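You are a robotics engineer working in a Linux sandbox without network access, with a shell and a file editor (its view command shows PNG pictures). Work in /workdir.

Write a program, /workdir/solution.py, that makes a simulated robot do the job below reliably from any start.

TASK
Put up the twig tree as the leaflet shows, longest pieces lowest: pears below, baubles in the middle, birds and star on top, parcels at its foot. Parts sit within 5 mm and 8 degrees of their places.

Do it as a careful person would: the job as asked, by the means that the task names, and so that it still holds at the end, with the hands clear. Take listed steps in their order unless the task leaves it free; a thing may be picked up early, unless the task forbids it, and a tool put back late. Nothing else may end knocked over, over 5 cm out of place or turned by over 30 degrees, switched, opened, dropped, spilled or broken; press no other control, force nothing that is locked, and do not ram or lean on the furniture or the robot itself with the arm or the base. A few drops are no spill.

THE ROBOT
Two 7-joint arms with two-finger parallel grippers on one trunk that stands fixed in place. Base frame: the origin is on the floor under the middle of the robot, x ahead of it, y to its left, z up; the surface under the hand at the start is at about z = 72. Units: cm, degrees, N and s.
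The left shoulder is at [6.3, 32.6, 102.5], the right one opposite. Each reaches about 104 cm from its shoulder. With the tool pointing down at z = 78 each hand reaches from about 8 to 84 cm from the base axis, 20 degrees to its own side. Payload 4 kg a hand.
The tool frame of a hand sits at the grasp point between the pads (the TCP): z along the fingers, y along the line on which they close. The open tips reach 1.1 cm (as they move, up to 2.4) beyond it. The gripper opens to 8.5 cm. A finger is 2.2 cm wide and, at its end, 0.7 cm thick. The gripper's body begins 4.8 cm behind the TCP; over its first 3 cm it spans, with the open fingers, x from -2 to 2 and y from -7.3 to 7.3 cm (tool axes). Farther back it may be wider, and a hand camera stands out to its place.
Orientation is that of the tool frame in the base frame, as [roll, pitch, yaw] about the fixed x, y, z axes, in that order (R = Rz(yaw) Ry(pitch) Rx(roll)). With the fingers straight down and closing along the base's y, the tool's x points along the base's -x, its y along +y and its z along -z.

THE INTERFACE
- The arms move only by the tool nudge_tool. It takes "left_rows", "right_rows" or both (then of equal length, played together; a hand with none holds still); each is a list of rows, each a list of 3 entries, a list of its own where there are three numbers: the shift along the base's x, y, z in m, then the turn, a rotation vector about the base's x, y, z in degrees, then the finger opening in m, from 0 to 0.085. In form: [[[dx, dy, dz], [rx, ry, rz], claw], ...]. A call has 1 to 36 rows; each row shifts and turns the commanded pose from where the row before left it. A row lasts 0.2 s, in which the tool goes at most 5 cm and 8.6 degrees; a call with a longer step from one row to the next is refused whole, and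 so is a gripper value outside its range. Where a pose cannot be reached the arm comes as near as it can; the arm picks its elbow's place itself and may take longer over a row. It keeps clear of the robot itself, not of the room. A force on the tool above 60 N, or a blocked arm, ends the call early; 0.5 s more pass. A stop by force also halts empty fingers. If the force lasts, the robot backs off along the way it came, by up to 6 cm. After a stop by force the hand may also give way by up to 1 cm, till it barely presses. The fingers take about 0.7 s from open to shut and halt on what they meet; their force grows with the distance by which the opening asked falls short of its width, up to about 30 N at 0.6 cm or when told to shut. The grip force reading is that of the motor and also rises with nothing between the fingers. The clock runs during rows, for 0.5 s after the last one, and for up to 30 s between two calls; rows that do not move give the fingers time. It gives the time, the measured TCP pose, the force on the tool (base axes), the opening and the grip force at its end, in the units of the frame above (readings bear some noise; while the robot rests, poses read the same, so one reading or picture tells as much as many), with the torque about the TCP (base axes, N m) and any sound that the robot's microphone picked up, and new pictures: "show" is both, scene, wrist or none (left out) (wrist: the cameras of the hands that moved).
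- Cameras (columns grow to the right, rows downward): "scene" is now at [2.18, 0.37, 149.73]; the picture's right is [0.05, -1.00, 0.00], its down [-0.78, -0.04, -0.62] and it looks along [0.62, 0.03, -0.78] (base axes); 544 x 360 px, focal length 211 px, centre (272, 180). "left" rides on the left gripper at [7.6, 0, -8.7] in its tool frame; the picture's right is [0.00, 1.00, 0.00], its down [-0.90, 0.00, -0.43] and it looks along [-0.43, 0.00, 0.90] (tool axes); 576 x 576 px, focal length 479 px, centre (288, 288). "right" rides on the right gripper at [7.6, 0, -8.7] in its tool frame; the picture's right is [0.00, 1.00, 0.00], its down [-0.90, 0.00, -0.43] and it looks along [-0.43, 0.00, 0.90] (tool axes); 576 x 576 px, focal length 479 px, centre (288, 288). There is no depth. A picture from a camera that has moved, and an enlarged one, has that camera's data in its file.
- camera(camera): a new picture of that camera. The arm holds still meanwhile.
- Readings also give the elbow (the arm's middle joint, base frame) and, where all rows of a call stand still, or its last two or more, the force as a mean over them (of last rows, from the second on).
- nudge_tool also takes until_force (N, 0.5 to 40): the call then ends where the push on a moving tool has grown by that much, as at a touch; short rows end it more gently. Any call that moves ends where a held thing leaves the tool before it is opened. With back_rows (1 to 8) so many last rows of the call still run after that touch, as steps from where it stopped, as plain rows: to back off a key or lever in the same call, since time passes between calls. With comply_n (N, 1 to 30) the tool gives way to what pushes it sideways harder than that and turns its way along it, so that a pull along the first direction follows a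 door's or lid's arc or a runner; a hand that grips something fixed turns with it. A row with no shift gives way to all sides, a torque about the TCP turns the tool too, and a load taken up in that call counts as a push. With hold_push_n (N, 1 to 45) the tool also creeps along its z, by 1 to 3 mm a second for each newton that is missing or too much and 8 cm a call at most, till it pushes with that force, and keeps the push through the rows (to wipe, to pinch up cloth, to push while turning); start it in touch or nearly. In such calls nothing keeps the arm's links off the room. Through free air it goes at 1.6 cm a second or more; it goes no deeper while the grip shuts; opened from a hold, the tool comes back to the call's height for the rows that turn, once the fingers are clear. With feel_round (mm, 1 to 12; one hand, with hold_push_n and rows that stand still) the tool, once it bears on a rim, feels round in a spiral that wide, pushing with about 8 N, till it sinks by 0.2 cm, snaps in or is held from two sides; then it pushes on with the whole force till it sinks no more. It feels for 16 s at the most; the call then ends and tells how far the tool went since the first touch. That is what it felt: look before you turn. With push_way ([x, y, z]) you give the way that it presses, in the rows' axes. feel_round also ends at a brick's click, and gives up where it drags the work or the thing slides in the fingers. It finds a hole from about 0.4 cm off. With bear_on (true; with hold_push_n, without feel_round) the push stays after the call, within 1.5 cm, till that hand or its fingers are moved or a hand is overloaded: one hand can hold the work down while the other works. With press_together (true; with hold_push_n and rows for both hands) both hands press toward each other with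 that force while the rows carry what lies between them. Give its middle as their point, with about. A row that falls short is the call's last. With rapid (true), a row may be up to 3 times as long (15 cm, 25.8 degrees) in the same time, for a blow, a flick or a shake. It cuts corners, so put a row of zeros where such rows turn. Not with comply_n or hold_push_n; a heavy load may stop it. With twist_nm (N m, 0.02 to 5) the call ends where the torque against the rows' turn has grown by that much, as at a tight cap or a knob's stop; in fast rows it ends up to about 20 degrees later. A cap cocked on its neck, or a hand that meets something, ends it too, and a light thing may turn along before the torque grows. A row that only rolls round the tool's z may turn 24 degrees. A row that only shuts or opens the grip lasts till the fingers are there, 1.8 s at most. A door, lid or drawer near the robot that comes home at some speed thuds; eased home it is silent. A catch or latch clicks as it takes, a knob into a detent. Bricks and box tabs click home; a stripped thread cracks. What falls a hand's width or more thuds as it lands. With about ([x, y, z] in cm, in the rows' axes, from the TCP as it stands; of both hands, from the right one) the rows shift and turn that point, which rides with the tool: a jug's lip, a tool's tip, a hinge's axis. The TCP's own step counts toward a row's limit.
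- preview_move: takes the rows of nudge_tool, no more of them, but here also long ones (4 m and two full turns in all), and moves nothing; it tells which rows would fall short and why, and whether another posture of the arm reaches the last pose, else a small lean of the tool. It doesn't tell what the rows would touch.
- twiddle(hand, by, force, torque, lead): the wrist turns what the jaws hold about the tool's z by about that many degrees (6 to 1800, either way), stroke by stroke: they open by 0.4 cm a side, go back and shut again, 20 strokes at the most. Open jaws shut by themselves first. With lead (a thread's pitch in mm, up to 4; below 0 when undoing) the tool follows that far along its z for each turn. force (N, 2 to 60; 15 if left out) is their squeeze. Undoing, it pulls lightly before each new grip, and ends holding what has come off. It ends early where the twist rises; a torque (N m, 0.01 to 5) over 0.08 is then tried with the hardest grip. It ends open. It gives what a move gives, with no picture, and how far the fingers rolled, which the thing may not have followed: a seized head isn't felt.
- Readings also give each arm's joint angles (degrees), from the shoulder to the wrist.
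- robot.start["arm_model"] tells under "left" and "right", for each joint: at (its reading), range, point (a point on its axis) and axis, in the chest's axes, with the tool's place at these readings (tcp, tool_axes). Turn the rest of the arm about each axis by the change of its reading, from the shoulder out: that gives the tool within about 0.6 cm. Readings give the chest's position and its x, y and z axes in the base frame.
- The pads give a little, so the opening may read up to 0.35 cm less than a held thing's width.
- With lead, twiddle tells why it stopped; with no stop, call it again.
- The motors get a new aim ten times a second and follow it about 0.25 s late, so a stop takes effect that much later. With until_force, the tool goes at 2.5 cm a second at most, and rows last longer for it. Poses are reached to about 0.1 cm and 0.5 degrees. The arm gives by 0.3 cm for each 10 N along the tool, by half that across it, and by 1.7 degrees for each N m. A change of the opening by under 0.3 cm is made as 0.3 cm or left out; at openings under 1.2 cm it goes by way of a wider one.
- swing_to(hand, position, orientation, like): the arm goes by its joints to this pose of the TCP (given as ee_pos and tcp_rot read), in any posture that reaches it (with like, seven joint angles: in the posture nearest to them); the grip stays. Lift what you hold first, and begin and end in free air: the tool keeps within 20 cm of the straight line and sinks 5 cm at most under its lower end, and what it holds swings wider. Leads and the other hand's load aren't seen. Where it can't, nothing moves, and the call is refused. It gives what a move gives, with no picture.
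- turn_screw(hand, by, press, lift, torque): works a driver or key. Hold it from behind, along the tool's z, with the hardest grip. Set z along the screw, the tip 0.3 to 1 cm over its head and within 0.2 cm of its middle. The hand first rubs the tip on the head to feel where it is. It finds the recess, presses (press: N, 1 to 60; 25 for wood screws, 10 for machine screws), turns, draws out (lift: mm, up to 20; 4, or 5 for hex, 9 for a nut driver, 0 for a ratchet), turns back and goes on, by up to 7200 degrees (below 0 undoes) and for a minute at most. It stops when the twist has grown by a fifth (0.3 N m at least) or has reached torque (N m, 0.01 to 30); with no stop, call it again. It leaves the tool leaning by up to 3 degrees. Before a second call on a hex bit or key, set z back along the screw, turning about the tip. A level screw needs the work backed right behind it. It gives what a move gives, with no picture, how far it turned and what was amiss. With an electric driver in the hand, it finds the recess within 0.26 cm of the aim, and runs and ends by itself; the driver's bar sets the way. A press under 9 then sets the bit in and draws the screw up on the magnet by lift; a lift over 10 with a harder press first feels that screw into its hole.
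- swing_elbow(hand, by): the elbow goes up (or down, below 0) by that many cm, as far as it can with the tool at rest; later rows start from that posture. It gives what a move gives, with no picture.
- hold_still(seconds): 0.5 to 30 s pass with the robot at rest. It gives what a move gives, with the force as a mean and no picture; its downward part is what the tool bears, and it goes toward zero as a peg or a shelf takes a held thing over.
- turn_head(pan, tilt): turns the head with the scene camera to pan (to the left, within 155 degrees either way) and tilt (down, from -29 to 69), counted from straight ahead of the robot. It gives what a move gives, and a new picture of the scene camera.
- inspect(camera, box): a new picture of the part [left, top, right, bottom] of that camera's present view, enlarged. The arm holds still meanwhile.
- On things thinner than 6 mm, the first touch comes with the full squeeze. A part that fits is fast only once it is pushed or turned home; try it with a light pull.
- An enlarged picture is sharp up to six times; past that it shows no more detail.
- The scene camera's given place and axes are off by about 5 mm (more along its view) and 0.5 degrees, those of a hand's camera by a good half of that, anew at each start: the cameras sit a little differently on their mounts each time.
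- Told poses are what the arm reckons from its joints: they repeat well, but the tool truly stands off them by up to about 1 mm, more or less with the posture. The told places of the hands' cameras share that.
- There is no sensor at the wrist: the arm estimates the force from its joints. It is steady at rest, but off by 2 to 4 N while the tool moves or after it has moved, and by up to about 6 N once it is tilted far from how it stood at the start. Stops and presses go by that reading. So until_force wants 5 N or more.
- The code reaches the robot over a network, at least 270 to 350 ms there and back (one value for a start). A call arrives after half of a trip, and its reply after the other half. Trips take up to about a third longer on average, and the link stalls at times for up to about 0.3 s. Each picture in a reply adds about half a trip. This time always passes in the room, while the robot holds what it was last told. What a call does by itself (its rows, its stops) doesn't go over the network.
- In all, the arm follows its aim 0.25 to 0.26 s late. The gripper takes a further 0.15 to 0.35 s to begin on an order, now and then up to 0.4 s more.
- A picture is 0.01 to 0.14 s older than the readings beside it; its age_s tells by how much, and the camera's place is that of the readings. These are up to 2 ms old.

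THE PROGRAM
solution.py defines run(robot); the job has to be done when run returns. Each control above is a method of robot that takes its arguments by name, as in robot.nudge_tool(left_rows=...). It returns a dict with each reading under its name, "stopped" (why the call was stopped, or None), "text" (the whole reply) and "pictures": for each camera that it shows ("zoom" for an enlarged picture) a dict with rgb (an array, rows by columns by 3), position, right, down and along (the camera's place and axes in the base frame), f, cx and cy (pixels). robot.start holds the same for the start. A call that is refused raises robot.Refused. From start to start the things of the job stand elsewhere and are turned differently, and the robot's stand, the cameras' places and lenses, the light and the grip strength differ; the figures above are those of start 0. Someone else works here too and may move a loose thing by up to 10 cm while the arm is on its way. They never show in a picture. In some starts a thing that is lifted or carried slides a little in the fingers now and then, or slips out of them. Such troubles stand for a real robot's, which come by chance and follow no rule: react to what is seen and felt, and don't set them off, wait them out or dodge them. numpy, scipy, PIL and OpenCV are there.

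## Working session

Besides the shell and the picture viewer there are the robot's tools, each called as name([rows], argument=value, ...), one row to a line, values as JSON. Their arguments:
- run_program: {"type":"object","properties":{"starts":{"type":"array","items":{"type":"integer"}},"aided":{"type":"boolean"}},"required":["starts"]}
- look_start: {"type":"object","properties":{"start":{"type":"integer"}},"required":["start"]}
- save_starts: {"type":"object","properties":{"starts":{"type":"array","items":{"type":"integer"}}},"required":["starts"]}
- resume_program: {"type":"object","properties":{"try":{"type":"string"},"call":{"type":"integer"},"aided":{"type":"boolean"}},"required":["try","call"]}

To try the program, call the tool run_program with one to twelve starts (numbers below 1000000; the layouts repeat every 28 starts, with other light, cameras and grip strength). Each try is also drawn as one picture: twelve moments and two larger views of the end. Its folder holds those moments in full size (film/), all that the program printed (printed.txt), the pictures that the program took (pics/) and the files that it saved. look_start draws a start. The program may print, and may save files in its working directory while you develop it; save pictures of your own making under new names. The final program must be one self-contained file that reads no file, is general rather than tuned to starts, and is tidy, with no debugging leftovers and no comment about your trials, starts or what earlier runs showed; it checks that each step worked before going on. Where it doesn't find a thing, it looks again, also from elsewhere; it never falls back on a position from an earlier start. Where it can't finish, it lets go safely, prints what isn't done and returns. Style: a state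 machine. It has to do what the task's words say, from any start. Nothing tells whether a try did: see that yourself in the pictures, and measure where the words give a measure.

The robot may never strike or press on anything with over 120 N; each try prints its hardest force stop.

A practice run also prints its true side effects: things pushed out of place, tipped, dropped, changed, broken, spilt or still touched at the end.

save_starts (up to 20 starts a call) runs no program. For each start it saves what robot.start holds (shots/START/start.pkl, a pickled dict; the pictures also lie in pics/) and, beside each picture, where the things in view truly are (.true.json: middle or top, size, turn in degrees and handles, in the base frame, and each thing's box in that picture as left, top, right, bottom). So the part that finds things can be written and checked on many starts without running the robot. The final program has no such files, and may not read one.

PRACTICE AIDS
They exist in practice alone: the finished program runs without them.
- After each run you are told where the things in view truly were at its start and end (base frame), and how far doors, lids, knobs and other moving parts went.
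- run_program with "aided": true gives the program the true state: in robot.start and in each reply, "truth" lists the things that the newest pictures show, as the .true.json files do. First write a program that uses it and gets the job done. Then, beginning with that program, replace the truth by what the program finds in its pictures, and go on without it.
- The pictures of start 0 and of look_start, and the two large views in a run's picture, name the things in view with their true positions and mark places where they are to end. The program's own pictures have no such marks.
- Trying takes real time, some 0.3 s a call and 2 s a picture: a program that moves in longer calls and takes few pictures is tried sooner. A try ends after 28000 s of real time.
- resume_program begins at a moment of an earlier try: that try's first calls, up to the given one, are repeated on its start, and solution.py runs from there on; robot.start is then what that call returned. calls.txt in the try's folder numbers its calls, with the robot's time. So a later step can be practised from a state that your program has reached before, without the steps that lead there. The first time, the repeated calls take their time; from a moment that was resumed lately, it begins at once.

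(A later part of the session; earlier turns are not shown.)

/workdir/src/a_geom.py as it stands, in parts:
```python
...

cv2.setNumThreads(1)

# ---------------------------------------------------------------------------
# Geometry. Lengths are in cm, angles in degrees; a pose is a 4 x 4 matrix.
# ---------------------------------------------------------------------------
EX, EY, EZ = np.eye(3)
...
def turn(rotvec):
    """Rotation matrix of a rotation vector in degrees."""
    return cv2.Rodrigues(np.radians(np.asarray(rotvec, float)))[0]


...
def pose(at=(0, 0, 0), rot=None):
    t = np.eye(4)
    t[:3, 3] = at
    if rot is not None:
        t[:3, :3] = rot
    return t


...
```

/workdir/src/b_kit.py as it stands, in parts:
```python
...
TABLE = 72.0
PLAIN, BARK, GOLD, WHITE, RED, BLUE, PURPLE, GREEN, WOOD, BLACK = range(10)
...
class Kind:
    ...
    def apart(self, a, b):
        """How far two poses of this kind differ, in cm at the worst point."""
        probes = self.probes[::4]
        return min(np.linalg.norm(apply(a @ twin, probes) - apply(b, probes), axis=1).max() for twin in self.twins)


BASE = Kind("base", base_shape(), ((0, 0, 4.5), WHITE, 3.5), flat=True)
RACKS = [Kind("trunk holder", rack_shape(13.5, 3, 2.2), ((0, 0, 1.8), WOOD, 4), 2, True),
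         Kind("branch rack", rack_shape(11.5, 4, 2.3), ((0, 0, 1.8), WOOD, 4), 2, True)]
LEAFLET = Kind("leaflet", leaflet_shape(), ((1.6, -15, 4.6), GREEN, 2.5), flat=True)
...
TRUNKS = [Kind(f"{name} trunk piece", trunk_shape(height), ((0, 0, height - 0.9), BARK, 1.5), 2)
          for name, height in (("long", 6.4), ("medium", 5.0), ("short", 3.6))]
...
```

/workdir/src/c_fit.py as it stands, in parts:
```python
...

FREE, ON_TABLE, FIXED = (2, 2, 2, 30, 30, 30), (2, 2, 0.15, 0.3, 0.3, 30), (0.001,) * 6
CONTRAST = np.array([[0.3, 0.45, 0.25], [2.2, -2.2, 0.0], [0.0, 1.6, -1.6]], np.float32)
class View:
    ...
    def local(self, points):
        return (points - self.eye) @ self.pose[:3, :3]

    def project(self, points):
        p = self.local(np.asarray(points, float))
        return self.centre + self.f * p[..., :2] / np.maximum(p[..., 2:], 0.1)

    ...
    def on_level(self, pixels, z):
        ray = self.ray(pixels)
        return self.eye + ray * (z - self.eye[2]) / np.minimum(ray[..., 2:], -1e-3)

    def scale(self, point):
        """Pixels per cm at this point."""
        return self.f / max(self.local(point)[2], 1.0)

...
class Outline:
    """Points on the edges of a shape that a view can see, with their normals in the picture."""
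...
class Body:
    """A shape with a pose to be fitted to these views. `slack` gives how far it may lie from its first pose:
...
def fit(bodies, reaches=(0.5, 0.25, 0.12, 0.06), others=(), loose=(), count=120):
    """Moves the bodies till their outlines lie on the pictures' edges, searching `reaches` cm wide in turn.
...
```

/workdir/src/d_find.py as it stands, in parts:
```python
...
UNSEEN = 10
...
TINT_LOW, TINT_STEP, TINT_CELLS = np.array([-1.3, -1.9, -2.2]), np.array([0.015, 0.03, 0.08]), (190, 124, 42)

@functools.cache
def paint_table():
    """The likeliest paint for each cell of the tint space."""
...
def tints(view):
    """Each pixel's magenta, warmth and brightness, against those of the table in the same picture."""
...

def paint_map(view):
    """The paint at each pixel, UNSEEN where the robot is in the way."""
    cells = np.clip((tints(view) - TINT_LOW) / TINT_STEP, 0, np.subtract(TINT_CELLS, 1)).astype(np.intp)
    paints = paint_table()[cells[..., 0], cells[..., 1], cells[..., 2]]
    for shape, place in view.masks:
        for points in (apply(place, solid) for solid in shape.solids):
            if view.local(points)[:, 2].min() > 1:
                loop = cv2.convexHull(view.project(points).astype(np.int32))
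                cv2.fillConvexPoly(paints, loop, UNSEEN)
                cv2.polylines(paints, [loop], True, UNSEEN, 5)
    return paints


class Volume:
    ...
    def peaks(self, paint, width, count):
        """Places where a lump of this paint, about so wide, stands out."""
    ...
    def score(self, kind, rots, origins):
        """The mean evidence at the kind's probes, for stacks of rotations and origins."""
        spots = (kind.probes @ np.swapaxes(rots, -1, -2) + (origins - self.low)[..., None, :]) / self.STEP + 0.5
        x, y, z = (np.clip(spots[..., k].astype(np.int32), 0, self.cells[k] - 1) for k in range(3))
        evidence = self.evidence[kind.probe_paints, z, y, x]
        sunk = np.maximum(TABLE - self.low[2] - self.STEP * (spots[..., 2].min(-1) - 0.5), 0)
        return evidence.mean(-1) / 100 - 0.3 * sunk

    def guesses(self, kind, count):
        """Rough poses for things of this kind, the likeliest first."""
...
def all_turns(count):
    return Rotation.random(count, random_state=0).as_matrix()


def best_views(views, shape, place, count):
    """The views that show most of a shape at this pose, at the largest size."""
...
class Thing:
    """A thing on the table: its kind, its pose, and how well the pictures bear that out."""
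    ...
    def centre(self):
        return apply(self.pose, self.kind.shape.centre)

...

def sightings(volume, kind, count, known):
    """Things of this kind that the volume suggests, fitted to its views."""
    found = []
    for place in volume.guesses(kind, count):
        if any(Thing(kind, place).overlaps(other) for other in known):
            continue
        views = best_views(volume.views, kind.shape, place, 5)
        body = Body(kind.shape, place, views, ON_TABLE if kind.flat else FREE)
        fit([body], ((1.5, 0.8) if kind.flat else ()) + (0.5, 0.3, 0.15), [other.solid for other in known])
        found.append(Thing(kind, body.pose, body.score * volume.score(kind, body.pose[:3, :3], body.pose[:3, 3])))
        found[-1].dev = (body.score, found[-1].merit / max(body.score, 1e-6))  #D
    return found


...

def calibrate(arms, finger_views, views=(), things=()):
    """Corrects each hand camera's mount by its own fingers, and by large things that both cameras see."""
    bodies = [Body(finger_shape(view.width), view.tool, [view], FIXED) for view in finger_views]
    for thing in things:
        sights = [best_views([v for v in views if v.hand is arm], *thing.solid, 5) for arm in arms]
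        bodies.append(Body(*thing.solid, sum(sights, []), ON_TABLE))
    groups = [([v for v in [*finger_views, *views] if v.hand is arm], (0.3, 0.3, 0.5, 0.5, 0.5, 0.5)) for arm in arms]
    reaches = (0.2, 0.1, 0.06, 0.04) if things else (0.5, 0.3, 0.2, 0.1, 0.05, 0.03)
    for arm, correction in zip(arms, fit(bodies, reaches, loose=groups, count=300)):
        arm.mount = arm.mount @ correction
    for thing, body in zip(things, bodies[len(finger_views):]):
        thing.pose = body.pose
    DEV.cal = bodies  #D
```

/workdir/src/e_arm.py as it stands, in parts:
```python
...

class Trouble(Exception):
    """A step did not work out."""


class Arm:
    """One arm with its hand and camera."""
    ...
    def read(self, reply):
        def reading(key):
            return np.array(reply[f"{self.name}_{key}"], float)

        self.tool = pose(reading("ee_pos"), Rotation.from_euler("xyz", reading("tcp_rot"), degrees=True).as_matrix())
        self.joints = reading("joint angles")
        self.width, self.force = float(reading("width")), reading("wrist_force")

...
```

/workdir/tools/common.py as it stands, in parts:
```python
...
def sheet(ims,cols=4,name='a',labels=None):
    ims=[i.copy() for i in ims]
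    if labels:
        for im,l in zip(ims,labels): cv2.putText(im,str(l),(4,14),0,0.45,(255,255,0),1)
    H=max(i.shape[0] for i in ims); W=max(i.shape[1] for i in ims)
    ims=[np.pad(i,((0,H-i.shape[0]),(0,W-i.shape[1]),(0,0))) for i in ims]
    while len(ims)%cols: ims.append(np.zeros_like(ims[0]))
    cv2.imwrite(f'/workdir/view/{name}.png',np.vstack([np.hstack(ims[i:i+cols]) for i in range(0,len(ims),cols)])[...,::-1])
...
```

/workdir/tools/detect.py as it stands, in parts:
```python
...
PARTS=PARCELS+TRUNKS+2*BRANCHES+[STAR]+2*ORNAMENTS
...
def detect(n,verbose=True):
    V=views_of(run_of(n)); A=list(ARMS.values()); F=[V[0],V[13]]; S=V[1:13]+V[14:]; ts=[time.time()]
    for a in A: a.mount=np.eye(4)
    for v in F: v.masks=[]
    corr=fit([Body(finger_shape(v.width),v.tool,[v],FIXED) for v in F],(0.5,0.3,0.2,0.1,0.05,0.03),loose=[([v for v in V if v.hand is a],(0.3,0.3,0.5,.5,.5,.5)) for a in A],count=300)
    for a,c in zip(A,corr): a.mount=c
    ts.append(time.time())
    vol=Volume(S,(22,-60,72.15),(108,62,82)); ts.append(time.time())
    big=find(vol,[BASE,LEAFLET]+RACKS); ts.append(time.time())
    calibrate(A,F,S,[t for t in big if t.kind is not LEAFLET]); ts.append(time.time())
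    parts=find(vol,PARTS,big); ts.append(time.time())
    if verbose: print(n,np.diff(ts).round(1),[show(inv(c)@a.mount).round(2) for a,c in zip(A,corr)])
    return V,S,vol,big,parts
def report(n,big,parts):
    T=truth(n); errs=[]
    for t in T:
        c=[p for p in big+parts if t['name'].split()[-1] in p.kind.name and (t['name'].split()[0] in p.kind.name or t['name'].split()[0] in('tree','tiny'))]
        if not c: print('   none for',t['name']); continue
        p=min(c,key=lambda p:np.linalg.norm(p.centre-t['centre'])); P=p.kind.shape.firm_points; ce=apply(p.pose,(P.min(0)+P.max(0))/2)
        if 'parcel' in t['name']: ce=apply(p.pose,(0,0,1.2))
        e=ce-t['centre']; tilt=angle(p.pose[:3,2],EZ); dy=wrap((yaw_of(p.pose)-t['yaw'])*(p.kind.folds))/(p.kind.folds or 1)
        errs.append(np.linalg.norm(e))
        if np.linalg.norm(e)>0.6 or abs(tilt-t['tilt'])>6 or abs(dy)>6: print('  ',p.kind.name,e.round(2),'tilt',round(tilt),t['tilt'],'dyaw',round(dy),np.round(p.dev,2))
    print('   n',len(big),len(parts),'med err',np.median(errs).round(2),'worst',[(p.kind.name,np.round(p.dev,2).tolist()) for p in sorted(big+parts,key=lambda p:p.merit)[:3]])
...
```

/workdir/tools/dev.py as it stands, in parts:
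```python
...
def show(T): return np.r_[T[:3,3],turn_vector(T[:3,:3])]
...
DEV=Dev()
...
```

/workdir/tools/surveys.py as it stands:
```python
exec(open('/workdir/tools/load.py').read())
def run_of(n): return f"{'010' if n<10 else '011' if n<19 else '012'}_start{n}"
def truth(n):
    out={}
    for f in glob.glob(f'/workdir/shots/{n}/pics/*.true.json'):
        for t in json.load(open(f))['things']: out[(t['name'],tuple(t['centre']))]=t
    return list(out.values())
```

```bash
cd /workdir && cat > /tmp/t.py <<'E'
__name__='x'; exec(open('/workdir/tools/detect.py').read())
import cProfile,pstats
pr=cProfile.Profile(); pr.enable()
V,S,vol,big,parts=detect(0)
pr.disable(); pstats.Stats(pr).sort_stats('tottime').print_stats(12)
for k in [BASE,LEAFLET]+RACKS+TRUNKS:
    g=vol.guesses(k,4); print(k.name,len(k.probes),len(vol.peaks(k.anchor[1],k.anchor[2],100)),[(show(p).round(1).tolist(),round(float(vol.score(k,p[:3,:3],p[:3,3])),2)) for p in g])
    print('    ',[(show(t.pose).round(1).tolist(),np.round(t.dev,2).tolist()) for t in sightings(vol,k,4,[])])
print([(t['name'],t['centre'],t['yaw'],t['tilt']) for t in truth(0) if 'trunk' in t['name'] or 'base' in t['name']])
E
python3 /tmp/t.py | cut -c1-260
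```

```text
0 [ 0.1  1.7  2.8  0.1 12. ] [array([ 0.05, -0.05,  0.02, -0.23, -0.25, -0.12]), array([ 0.01, -0.  ,  0.01, -0.  , -0.06, -0.03])]
         2392331 function calls (2392279 primitive calls) in 16.936 seconds

   Ordered by: internal time
   List reduced from 364 to 12 due to restriction <12>

   ncalls  tottime  percall  cumtime  percall filename:lineno(function)
     1280    3.110    0.002    4.404    0.003 /workdir/src/d_find.py:101(score)
       17    2.527    0.149    6.566    0.386 /workdir/src/d_find.py:89(peaks)
    80239    2.428    0.000    2.428    0.000 {method 'reduce' of 'numpy.ufunc' objects}
       51    0.585    0.011    0.585    0.011 {built-in method scipy.ndimage._nd_image.uniform_filter1d}
    46436    0.556    0.000    0.556    0.000 {method 'astype' of 'numpy.ndarray' objects}
      792    0.420    0.001    0.420    0.001 {warpPerspective}
        1    0.294    0.294    1.671    1.671 /workdir/src/d_find.py:69(__init__)
       80    0.287    0.004    3.136    0.039 /workdir/src/c_fit.py:150(fit)
       17    0.278    0.016   11.476    0.675 /workdir/src/d_find.py:109(guesses)
       24    0.266    0.011    0.859    0.036 /workdir/src/d_find.py:51(paint_map)


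base 166 100 [([100.5, -56.5, 72.0, 0.0, 0.0, -85.2], 0.38), ([99.6, -56.3, 72.0, -0.0, -0.0, -95.1], 0.38), ([100.5, -58.2, 72.0, 0.0, 0.0, -85.0], 0.38), ([98.7, -56.5, 72.0, -0.0, -0.0, -112.2], 0.38)]
     [([100.2, -57.6, 72.0, -0.0, -0.0, -90.3], [0.14, 0.37]), ([100.0, -56.5, 72.0, -0.0, -0.1, -91.9], [0.11, 0.37]), ([100.2, -57.7, 72.0, -0.0, -0.0, -90.2], [0.15, 0.36]), ([98.9, -56.8, 72.0, 0.0, 0.1, -104.9], [0.1, 0.36])]
leaflet 55 100 [([69.5, 5.4, 72.0, -0.0, -0.0, -137.0], 0.54), ([61.6, 22.7, 72.0, 0.0, 0.0, 7.4], 0.52)]
     [([70.0, 5.0, 72.0, -0.0, -0.1, -137.2], [0.07, 0.44]), ([62.0, 22.7, 72.0, -0.0, 0.0, 6.0], [0.11, 0.5])]
trunk holder 40 77 [([63.9, 35.7, 72.0, 0.0, 0.0, 172.9], 0.84), ([63.5, 36.9, 72.0, 0.0, 0.0, 166.0], 0.83)]
     [([64.3, 35.7, 72.0, -0.0, 0.3, 173.4], [0.37, 0.8]), ([62.1, 37.3, 72.0, -0.1, 0.0, 167.0], [0.13, 0.58])]
branch rack 40 77 [([63.9, 36.7, 72.0, 0.0, 0.0, 171.6], 0.81), ([62.2, 36.9, 72.0, 0.0, 0.0, -4.3], 0.81)]
     [([63.9, 36.8, 71.9, -0.0, 0.2, 173.4], [0.93, 0.75]), ([62.6, 36.9, 71.9, -0.2, -0.1, -6.7], [0.68, 0.75])]
long trunk piece 47 100 [([73.5, 0.5, 72.9, -92.3, -2.1, 40.9], 0.85), ([51.4, -56.1, 73.5, -99.1, 5.0, -1.4], 0.74), ([50.8, -55.9, 73.0, -81.5, 33.4, 12.0], 0.74), ([52.4, -56.0, 74.4, -105.8, 21.0, 16.6], 0.74)]
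     [([73.3, 0.4, 73.1, -91.0, -11.1, 24.7], [0.46, 0.78]), ([51.7, -56.2, 73.5, -103.0, 1.2, 0.9], [0.25, 0.66]), ([51.5, -56.3, 72.7, -90.4, 9.6, 6.2], [0.23, 0.74]), ([52.8, -56.0, 73.9, -116.1, 5.1, 5.1], [0.22, 0.38])]
medium trunk piece 43 100 [([72.3, 1.5, 73.5, -92.4, -0.3, 37.7], 0.81), ([68.2, -5.9, 73.5, -40.4, -21.8, 100.9], 0.76), ([50.4, -50.2, 76.3, 146.1, 24.9, 25.6], 0.74), ([50.2, -50.2, 75.4, 121.8, 54.1, 35.1], 0.74)]
     [([72.7, 1.6, 73.2, -93.2, -7.8, 28.1], [0.39, 0.8]), ([68.3, -5.7, 73.2, -39.5, -22.3, 104.5], [0.26, 0.71]), ([50.5, -50.1, 76.7, 150.0, 30.8, 20.7], [0.12, 0.74]), ([50.5, -50.3, 75.1, 118.8, 60.8, 27.0], [0.09, 0.57])]
short trunk piece 40 100 [([66.2, -5.2, 74.4, -6.6, -7.1, 106.1], 0.77), ([67.2, -5.5, 74.8, -24.0, -26.4, 96.4], 0.77), ([66.5, -4.9, 75.2, -3.0, -47.2, 112.0], 0.76), ([93.2, -53.5, 76.1, -109.5, 18.4, 52.1], 0.76)]
     [([66.1, -5.2, 74.1, 0.3, -0.2, 94.3], [0.83, 0.74]), ([66.9, -5.4, 74.4, -18.1, -19.1, 93.7], [0.31, 0.74]), ([66.5, -4.7, 75.0, 2.7, -45.9, 109.8], [0.23, 0.72]), ([93.4, -53.4, 76.1, -107.3, 19.0, 53.1], [0.14, 0.71])]
[('tree base', [64.8, 12.7, 74.6], -92.0, 0), ('long trunk piece', [72.3, 2.7, 73.0], 25.0, 90), ('medium trunk piece', [58.8, -5.7, 75.9], -86.0, 0), ('short trunk piece', [66.1, -5.1, 75.2], -86.0, 0)]
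```

```bash
cd /workdir && python3 - <<'E'
s=open('src/d_find.py').read()
a=s.index('def paint_map'); b=s.index('@functools.cache\ndef all_turns')
s=s[:a]+'''def silhouette(view, solids, margin):
    """The pixels that these (shape, pose) cover, and so many more around them."""
    covered = np.zeros(view.rgb.shape[:2], np.uint8)
    for shape, place in solids:
        for points in (apply(place, solid) for solid in shape.solids):
            if view.local(points)[:, 2].min() > 1:
                loop = cv2.convexHull(view.project(points).astype(np.int32))
                cv2.fillConvexPoly(covered, loop, 1)
                cv2.polylines(covered, [loop], True, 1, 2 * margin + 1)
    return covered > 0


def paint_map(view, table=None, known=()):
    """The paint at each pixel; UNSEEN on the robot, beyond the table's outline and on known things."""
    cells = np.clip((tints(view) - TINT_LOW) / TINT_STEP, 0, np.subtract(TINT_CELLS, 1)).astype(np.intp)
    paints = paint_table()[cells[..., 0], cells[..., 1], cells[..., 2]]
    paints[silhouette(view, view.masks, 4)] = UNSEEN
    for shape, place in known:
        covered = silhouette(view, [(shape, place)], 2)
        if covered.any():
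            paints[covered & np.isin(paints, list(set(shape.paints) - {PLAIN, WOOD}))] = UNSEEN
    if table is not None:
        coarse = np.stack(np.meshgrid(*[np.arange(2, n, 4) for n in view.size]), -1)
        beyond = table_margin(table, view.on_level(coarse, TABLE)) < 0
        paints[beyond.repeat(4, 0).repeat(4, 1)[:view.size[1], :view.size[0]]] = UNSEEN
    return paints


def tally(views, maps, corner, step, nx, ny):
    """How many views show each paint at each cell of a level grid."""
    counts = np.zeros((UNSEEN, ny * nx), np.float32)
    for view, paints in zip(views, maps):
        lens = np.array([[view.f, 0, view.centre[0]], [0, view.f, view.centre[1]], [0, 0, 1]])
        warp = lens @ np.column_stack([view.pose[0, :3] * step, view.pose[1, :3] * step, view.local(corner)])
        layer = cv2.warpPerspective(paints, warp, (nx, ny), flags=cv2.INTER_NEAREST | cv2.WARP_INVERSE_MAP,
                                    borderValue=UNSEEN).ravel()
        seen = np.flatnonzero(layer != UNSEEN)
        counts[layer[seen], seen] += 1
    return counts.reshape(UNSEEN, ny, nx)


def table_outline(views):
    """The table top as far as the views show it: a convex outline, as rows (normal x, normal y, offset)."""
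    corner = np.array([0, -80, TABLE])
    counts = tally(views, [paint_map(view) for view in views], corner, 0.5, 260, 320)
    plain = ndimage.binary_opening(counts[PLAIN] > 0.6 * counts.sum(0), np.ones((9, 9)))
    labels, _ = ndimage.label(plain)
    cells = np.argwhere(labels == 1 + np.bincount(labels.ravel(), minlength=2)[1:].argmax())
    if not len(cells):
        raise Trouble("the table is not to be seen")
    return ConvexHull(corner[:2] + 0.5 * cells[:, ::-1]).equations


def table_margin(table, points):
    """How far inside the table's outline these points are."""
    return -(points[..., :2] @ table[:, :2].T + table[:, 2]).max(-1)


class Volume:
    """For each paint and each small cell of a box: how well the views agree that the cell has that paint."""

    STEP = 0.3

    def __init__(self, views, low, high, table, known=()):
        self.views, self.low, self.known = list(views), np.asarray(low, float), list(known)
        nx, ny, nz = self.cells = np.ceil((high - self.low) / self.STEP).astype(int)
        self.evidence = np.zeros((UNSEEN, nz, ny, nx), np.int8)
        self._peaks = {}
        maps = [paint_map(view, table, [thing.solid for thing in known]) for view in views]
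        for k in range(nz):
            corner = self.low + k * self.STEP * EZ
            counts = tally(views, maps, corner, self.STEP, nx, ny)
            seen = counts.sum(0)
            votes = 0.8 * counts + 0.2 * seen - 1.2 * counts[PLAIN]
            if corner[2] > TABLE + 2.4:
                votes[BARK] -= 1.2 * counts[WOOD]
            self.evidence[:, k] = 100 * votes / (seen + 0.7)

    def peaks(self, paint, width):
        """Places where a lump of this paint, about so wide, stands out; the clearest first."""
        if (paint, width) not in self._peaks:
            size = (int(width / self.STEP) | 1,) * 2
            smooth = np.array([cv2.blur(layer.astype(np.int16), size) for layer in self.evidence[paint]])
            smooth = (smooth[:-2] + smooth[1:-1] + smooth[2:]) // 3
            cells = np.argwhere(smooth > 25)
            cells = cells[np.argsort(-smooth[tuple(cells.T)])]
            places, found = self.low + self.STEP * (cells[:, ::-1] + EZ), []
            while len(places) and len(found) < 80:
                found.append(places[0])
                places = places[(((places - places[0]) * [1, 1, 0.5]) ** 2).sum(1) > max(width, 1.2) ** 2]
            self._peaks[paint, width] = found
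        return self._peaks[paint, width]

    def score(self, kind, rots, origins):
        """The mean evidence at the kind's probes, for stacks of rotations and origins."""
        spots = (np.reshape(rots, (-1, 3)).astype(np.float32) @ (kind.probes.T / self.STEP)).reshape(*rots.shape[:-1], -1)
        spots += ((origins - self.low) / self.STEP + 0.5)[..., None].astype(np.float32)
        sunk = np.maximum(TABLE - self.low[2] - self.STEP * (spots[..., 2, :].min(-1) - 0.5), 0)
        index = kind.probe_paints.astype(np.int32)
        for k in (2, 1, 0):
            index = index * int(self.cells[k]) + spots[..., k, :].clip(0, self.cells[k] - 1).astype(np.int32)
        return self.evidence.take(index).mean(-1) / 100 - 0.3 * sunk

    def guesses(self, kind, count, upright):
        """Rough poses for things of this kind, the likeliest first."""
        rng = np.random.default_rng(0)
        anchor, paint, width = kind.anchor
        tried = np.array([turn(EZ * yaw) for yaw in range(0, 360, 6)])
        if not upright:
            tried = all_turns(3000 if kind.shape.radius > 3 else 300)
        rots, origins = [], []
        for place in self.peaks(paint, width)[:20 * count]:
            at = place - tried @ anchor
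            if kind.flat:
                at[:, 2] = TABLE
            best = np.argsort(-self.score(kind, tried, at))[:5]
            rots, origins = rots + list(tried[best]), origins + list(at[best])
        if not rots:
            return []
        rots, origins = np.array(rots), np.array(origins)
        freedom = np.array([1, 1, not kind.flat, not upright, not upright, 1]) * np.repeat([1, 1.5 / kind.shape.radius], 3)
        for size in np.geomspace(0.5 * max(width, 1.0), 0.08, 10):
            steps = rng.normal(size=(32, 6)) * freedom * size * (np.arange(32) > 0)[:, None]
            new_rots = Rotation.from_rotvec(steps[:, 3:]).as_matrix() @ rots[:, None]
            new_origins = (origins + rots @ kind.shape.centre)[:, None] + steps[:, :3] - new_rots @ kind.shape.centre
            scores = self.score(kind, new_rots, new_origins)
            rows = np.argsort(-scores.max(1))[:max(20 * count, int(0.8 * len(rots)))]
            pick = rows, scores[rows].argmax(1)
            rots, origins, scores = new_rots[pick], new_origins[pick], scores[pick]
        guesses = []
        for place, score in zip(map(pose, origins, rots), scores):
            rivals = [other for other in guesses if np.linalg.norm(apply(place, anchor) - apply(other, anchor)) < 3]
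            if score > 0.15 and len(rivals) < 3 and all(kind.apart(place, other) > 1.5 for other in rivals):
                guesses.append(place)
        return guesses[:count]


'''+s[b:]
a=s.index('def sightings'); b=s.index('def calibrate')
s=s[:a]+'''def sightings(volume, kind, count):
    """Things of this kind that the volume suggests, fitted to its views. Upright ones are given more credit."""
    found, others = [], [thing.solid for thing in volume.known]
    for upright in (True,) if kind.flat else (True, False):
        for place in volume.guesses(kind, count, upright):
            body = Body(kind.shape, place, best_views(volume.views, kind.shape, place, 5),
                        ON_TABLE if kind.flat else UPRIGHT if upright else FREE)
            fit([body], ((1.5, 0.8) if kind.flat else ()) + (0.5, 0.3, 0.15), others)
            colour = volume.score(kind, body.pose[:3, :3], body.pose[:3, 3])
            found.append(Thing(kind, body.pose, (body.score + 0.08 * upright) * np.sqrt(max(colour, 0))))
            found[-1].dev = (body.score, colour)  #D
    return found


def find(volume, wanted):
    """Things of the wanted kinds (a kind may be listed twice), the best founded first; some may be missing."""
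    wanted, found = list(wanted), []
    seen = [thing for kind in dict.fromkeys(wanted) for thing in sightings(volume, kind, 4 * wanted.count(kind) + 2)]
    DEV.seen = seen  #D
    for thing in sorted(seen, key=lambda thing: -thing.merit):
        if thing.kind in wanted and thing.merit > 0.2 and not any(map(thing.overlaps, volume.known + found)):
            wanted.remove(thing.kind)
            found.append(thing)
    return found


'''+s[b:]
open('src/d_find.py','w').write(s)
s=open('src/c_fit.py').read()
s=s.replace("FREE, ON_TABLE, FIXED = (2, 2, 2, 30, 30, 30), (2, 2, 0.15, 0.3, 0.3, 30), (0.001,) * 6","FREE, FIXED = (2, 2, 2, 30, 30, 30), (0.001,) * 6\nUPRIGHT, ON_TABLE = (2, 2, 2, 0.5, 0.5, 30), (2, 2, 0.1, 0.1, 0.1, 30)")
open('src/c_fit.py','w').write(s)
s=open('src/e_arm.py').read()
t='''class Trouble(Exception):
    """A step did not work out."""


'''
s=s.replace(t,''); open('src/e_arm.py','w').write(s)
s=open('src/a_geom.py').read()
s=s.replace('cv2.setNumThreads(1)\n\n','cv2.setNumThreads(1)\n\n\n'+t); open('src/a_geom.py','w').write(s)
s=open('tools/detect.py').read()
a=s.index("    vol=Volume"); b=s.index("    if verbose")
s=s[:a]+'''    table=table_outline(S); DEV.table=table
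    vol=Volume(S,(22,-60,73),(108,62,77.5),table); ts.append(time.time())
    big=find(vol,[BASE]+RACKS); ts.append(time.time())
    calibrate(A,F,S,big)
    vol=Volume(S,(22,-60,72.15),(108,62,82),table,big); ts.append(time.time())
    parts=find(vol,PARTS+[LEAFLET]); ts.append(time.time())
'''+s[b:]
s=s.replace("if t['name'].split()[-1] in p.kind.name","if t['name'].split()[-1] in p.kind.name")
open('tools/detect.py','w').write(s)
E
python3 tools/detect.py 7 0
```

```text
7 [0.  1.3 0.9 1.5 6.8] [array([-0.01,  0.03, -0.02,  0.1 ,  0.05,  0.  ]), array([-0.  ,  0.01, -0.02,  0.09, -0.04, -0.13])]
   purple parcel [-1.07 11.87 -0.05] tilt 0 0 dyaw 6 [0.93 0.52]
   pear [-0.18  0.02  0.04] tilt 19 0 dyaw 0 [0.81 0.85]
   pear [-0.3   0.13 -0.14] tilt 32 0 dyaw 0 [0.8  0.86]
   medium trunk piece [ 0.31  0.02 -0.1 ] tilt 0 0 dyaw 9 [0.36 0.65]
   medium branch [-28.72   5.85  -0.43] tilt 43 90 dyaw 66 [0.61 0.55]
   n 3 19 med err 0.14 worst [('white parcel', [0.3, 0.35]), ('medium trunk piece', [0.36, 0.65]), ('leaflet', [0.68, 0.29])]
0 [0.  1.1 0.9 1.4 7.2] [array([ 0.02, -0.03,  0.04, -0.18, -0.1 , -0.05]), array([ 0.01, -0.02, -0.04, -0.05, -0.09, -0.11])]
   red parcel [ 5.03  6.32 -0.1 ] tilt 0 0 dyaw 41 [0.9  0.52]
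   pear [-0.1   0.01 -0.19] tilt 10 0 dyaw 0 [0.78 0.84]
   pear [-0.37  0.04 -0.26] tilt 29 0 dyaw 0 [0.8  0.86]
   n 3 19 med err 0.19 worst [('white parcel', [0.39, 0.39]), ('medium branch', [0.64, 0.54]), ('long trunk piece', [0.55, 0.81])]
```

```bash
cd /workdir && cat >> tools/common.py <<'E'
def crop(view,things,sz=200,pad=1.25,others=()):
    sh,T=things[0]; c=apply(T,sh.centre); r=max(sh.radius*pad,2.2)*view.scale(c); p=view.project(c); k=sz/(2*r)
    M=np.array([[k,0,sz/2-k*p[0]],[0,k,sz/2-k*p[1]]]); im=cv2.warpAffine((255*(view.rgb/255.)**0.75).astype(np.uint8),M,(sz,sz),flags=cv2.INTER_CUBIC if k>1 else cv2.INTER_LINEAR)
    for i,(sh,T) in enumerate(things):
        o=Outline(sh,T,view,3/k,list(others)+[x for j,x in enumerate(things) if j!=i])
        for q in (view.project(apply(T,o.points))*k+M[:,2]).round().astype(int):
            if 0<=q.min() and q.max()<sz: im[q[1],q[0]]=[(0,255,255),(255,0,255),(0,255,0)][i%3]
    return im
E
cat > /tmp/t.py <<'E'
__name__='x'; exec(open('/workdir/tools/detect.py').read())
ims=[];lab=[]
for n in map(int,sys.argv[1:]):
    V,S,vol,big,parts=detect(n)
    for t in parts:
        if t.kind is LEAFLET: continue
        for v in (best_views(S,*t.solid,3)*2)[:2]: ims.append(crop(v,[t.solid],180)); lab.append(f'{t.kind.name[:10]} {t.dev[0]:.2f} {t.dev[1]:.2f}')
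sheet(ims,10,labels=lab)
E
python3 /tmp/t.py 7 0
```

```text
7 [0.  1.3 0.9 1.5 7.3] [array([-0.01,  0.03, -0.02,  0.1 ,  0.05,  0.  ]), array([-0.  ,  0.01, -0.02,  0.09, -0.04, -0.13])]
0 [0.  1.2 0.9 1.5 7.3] [array([ 0.02, -0.03,  0.04, -0.18, -0.1 , -0.05]), array([ 0.01, -0.02, -0.04, -0.05, -0.09, -0.11])]
```

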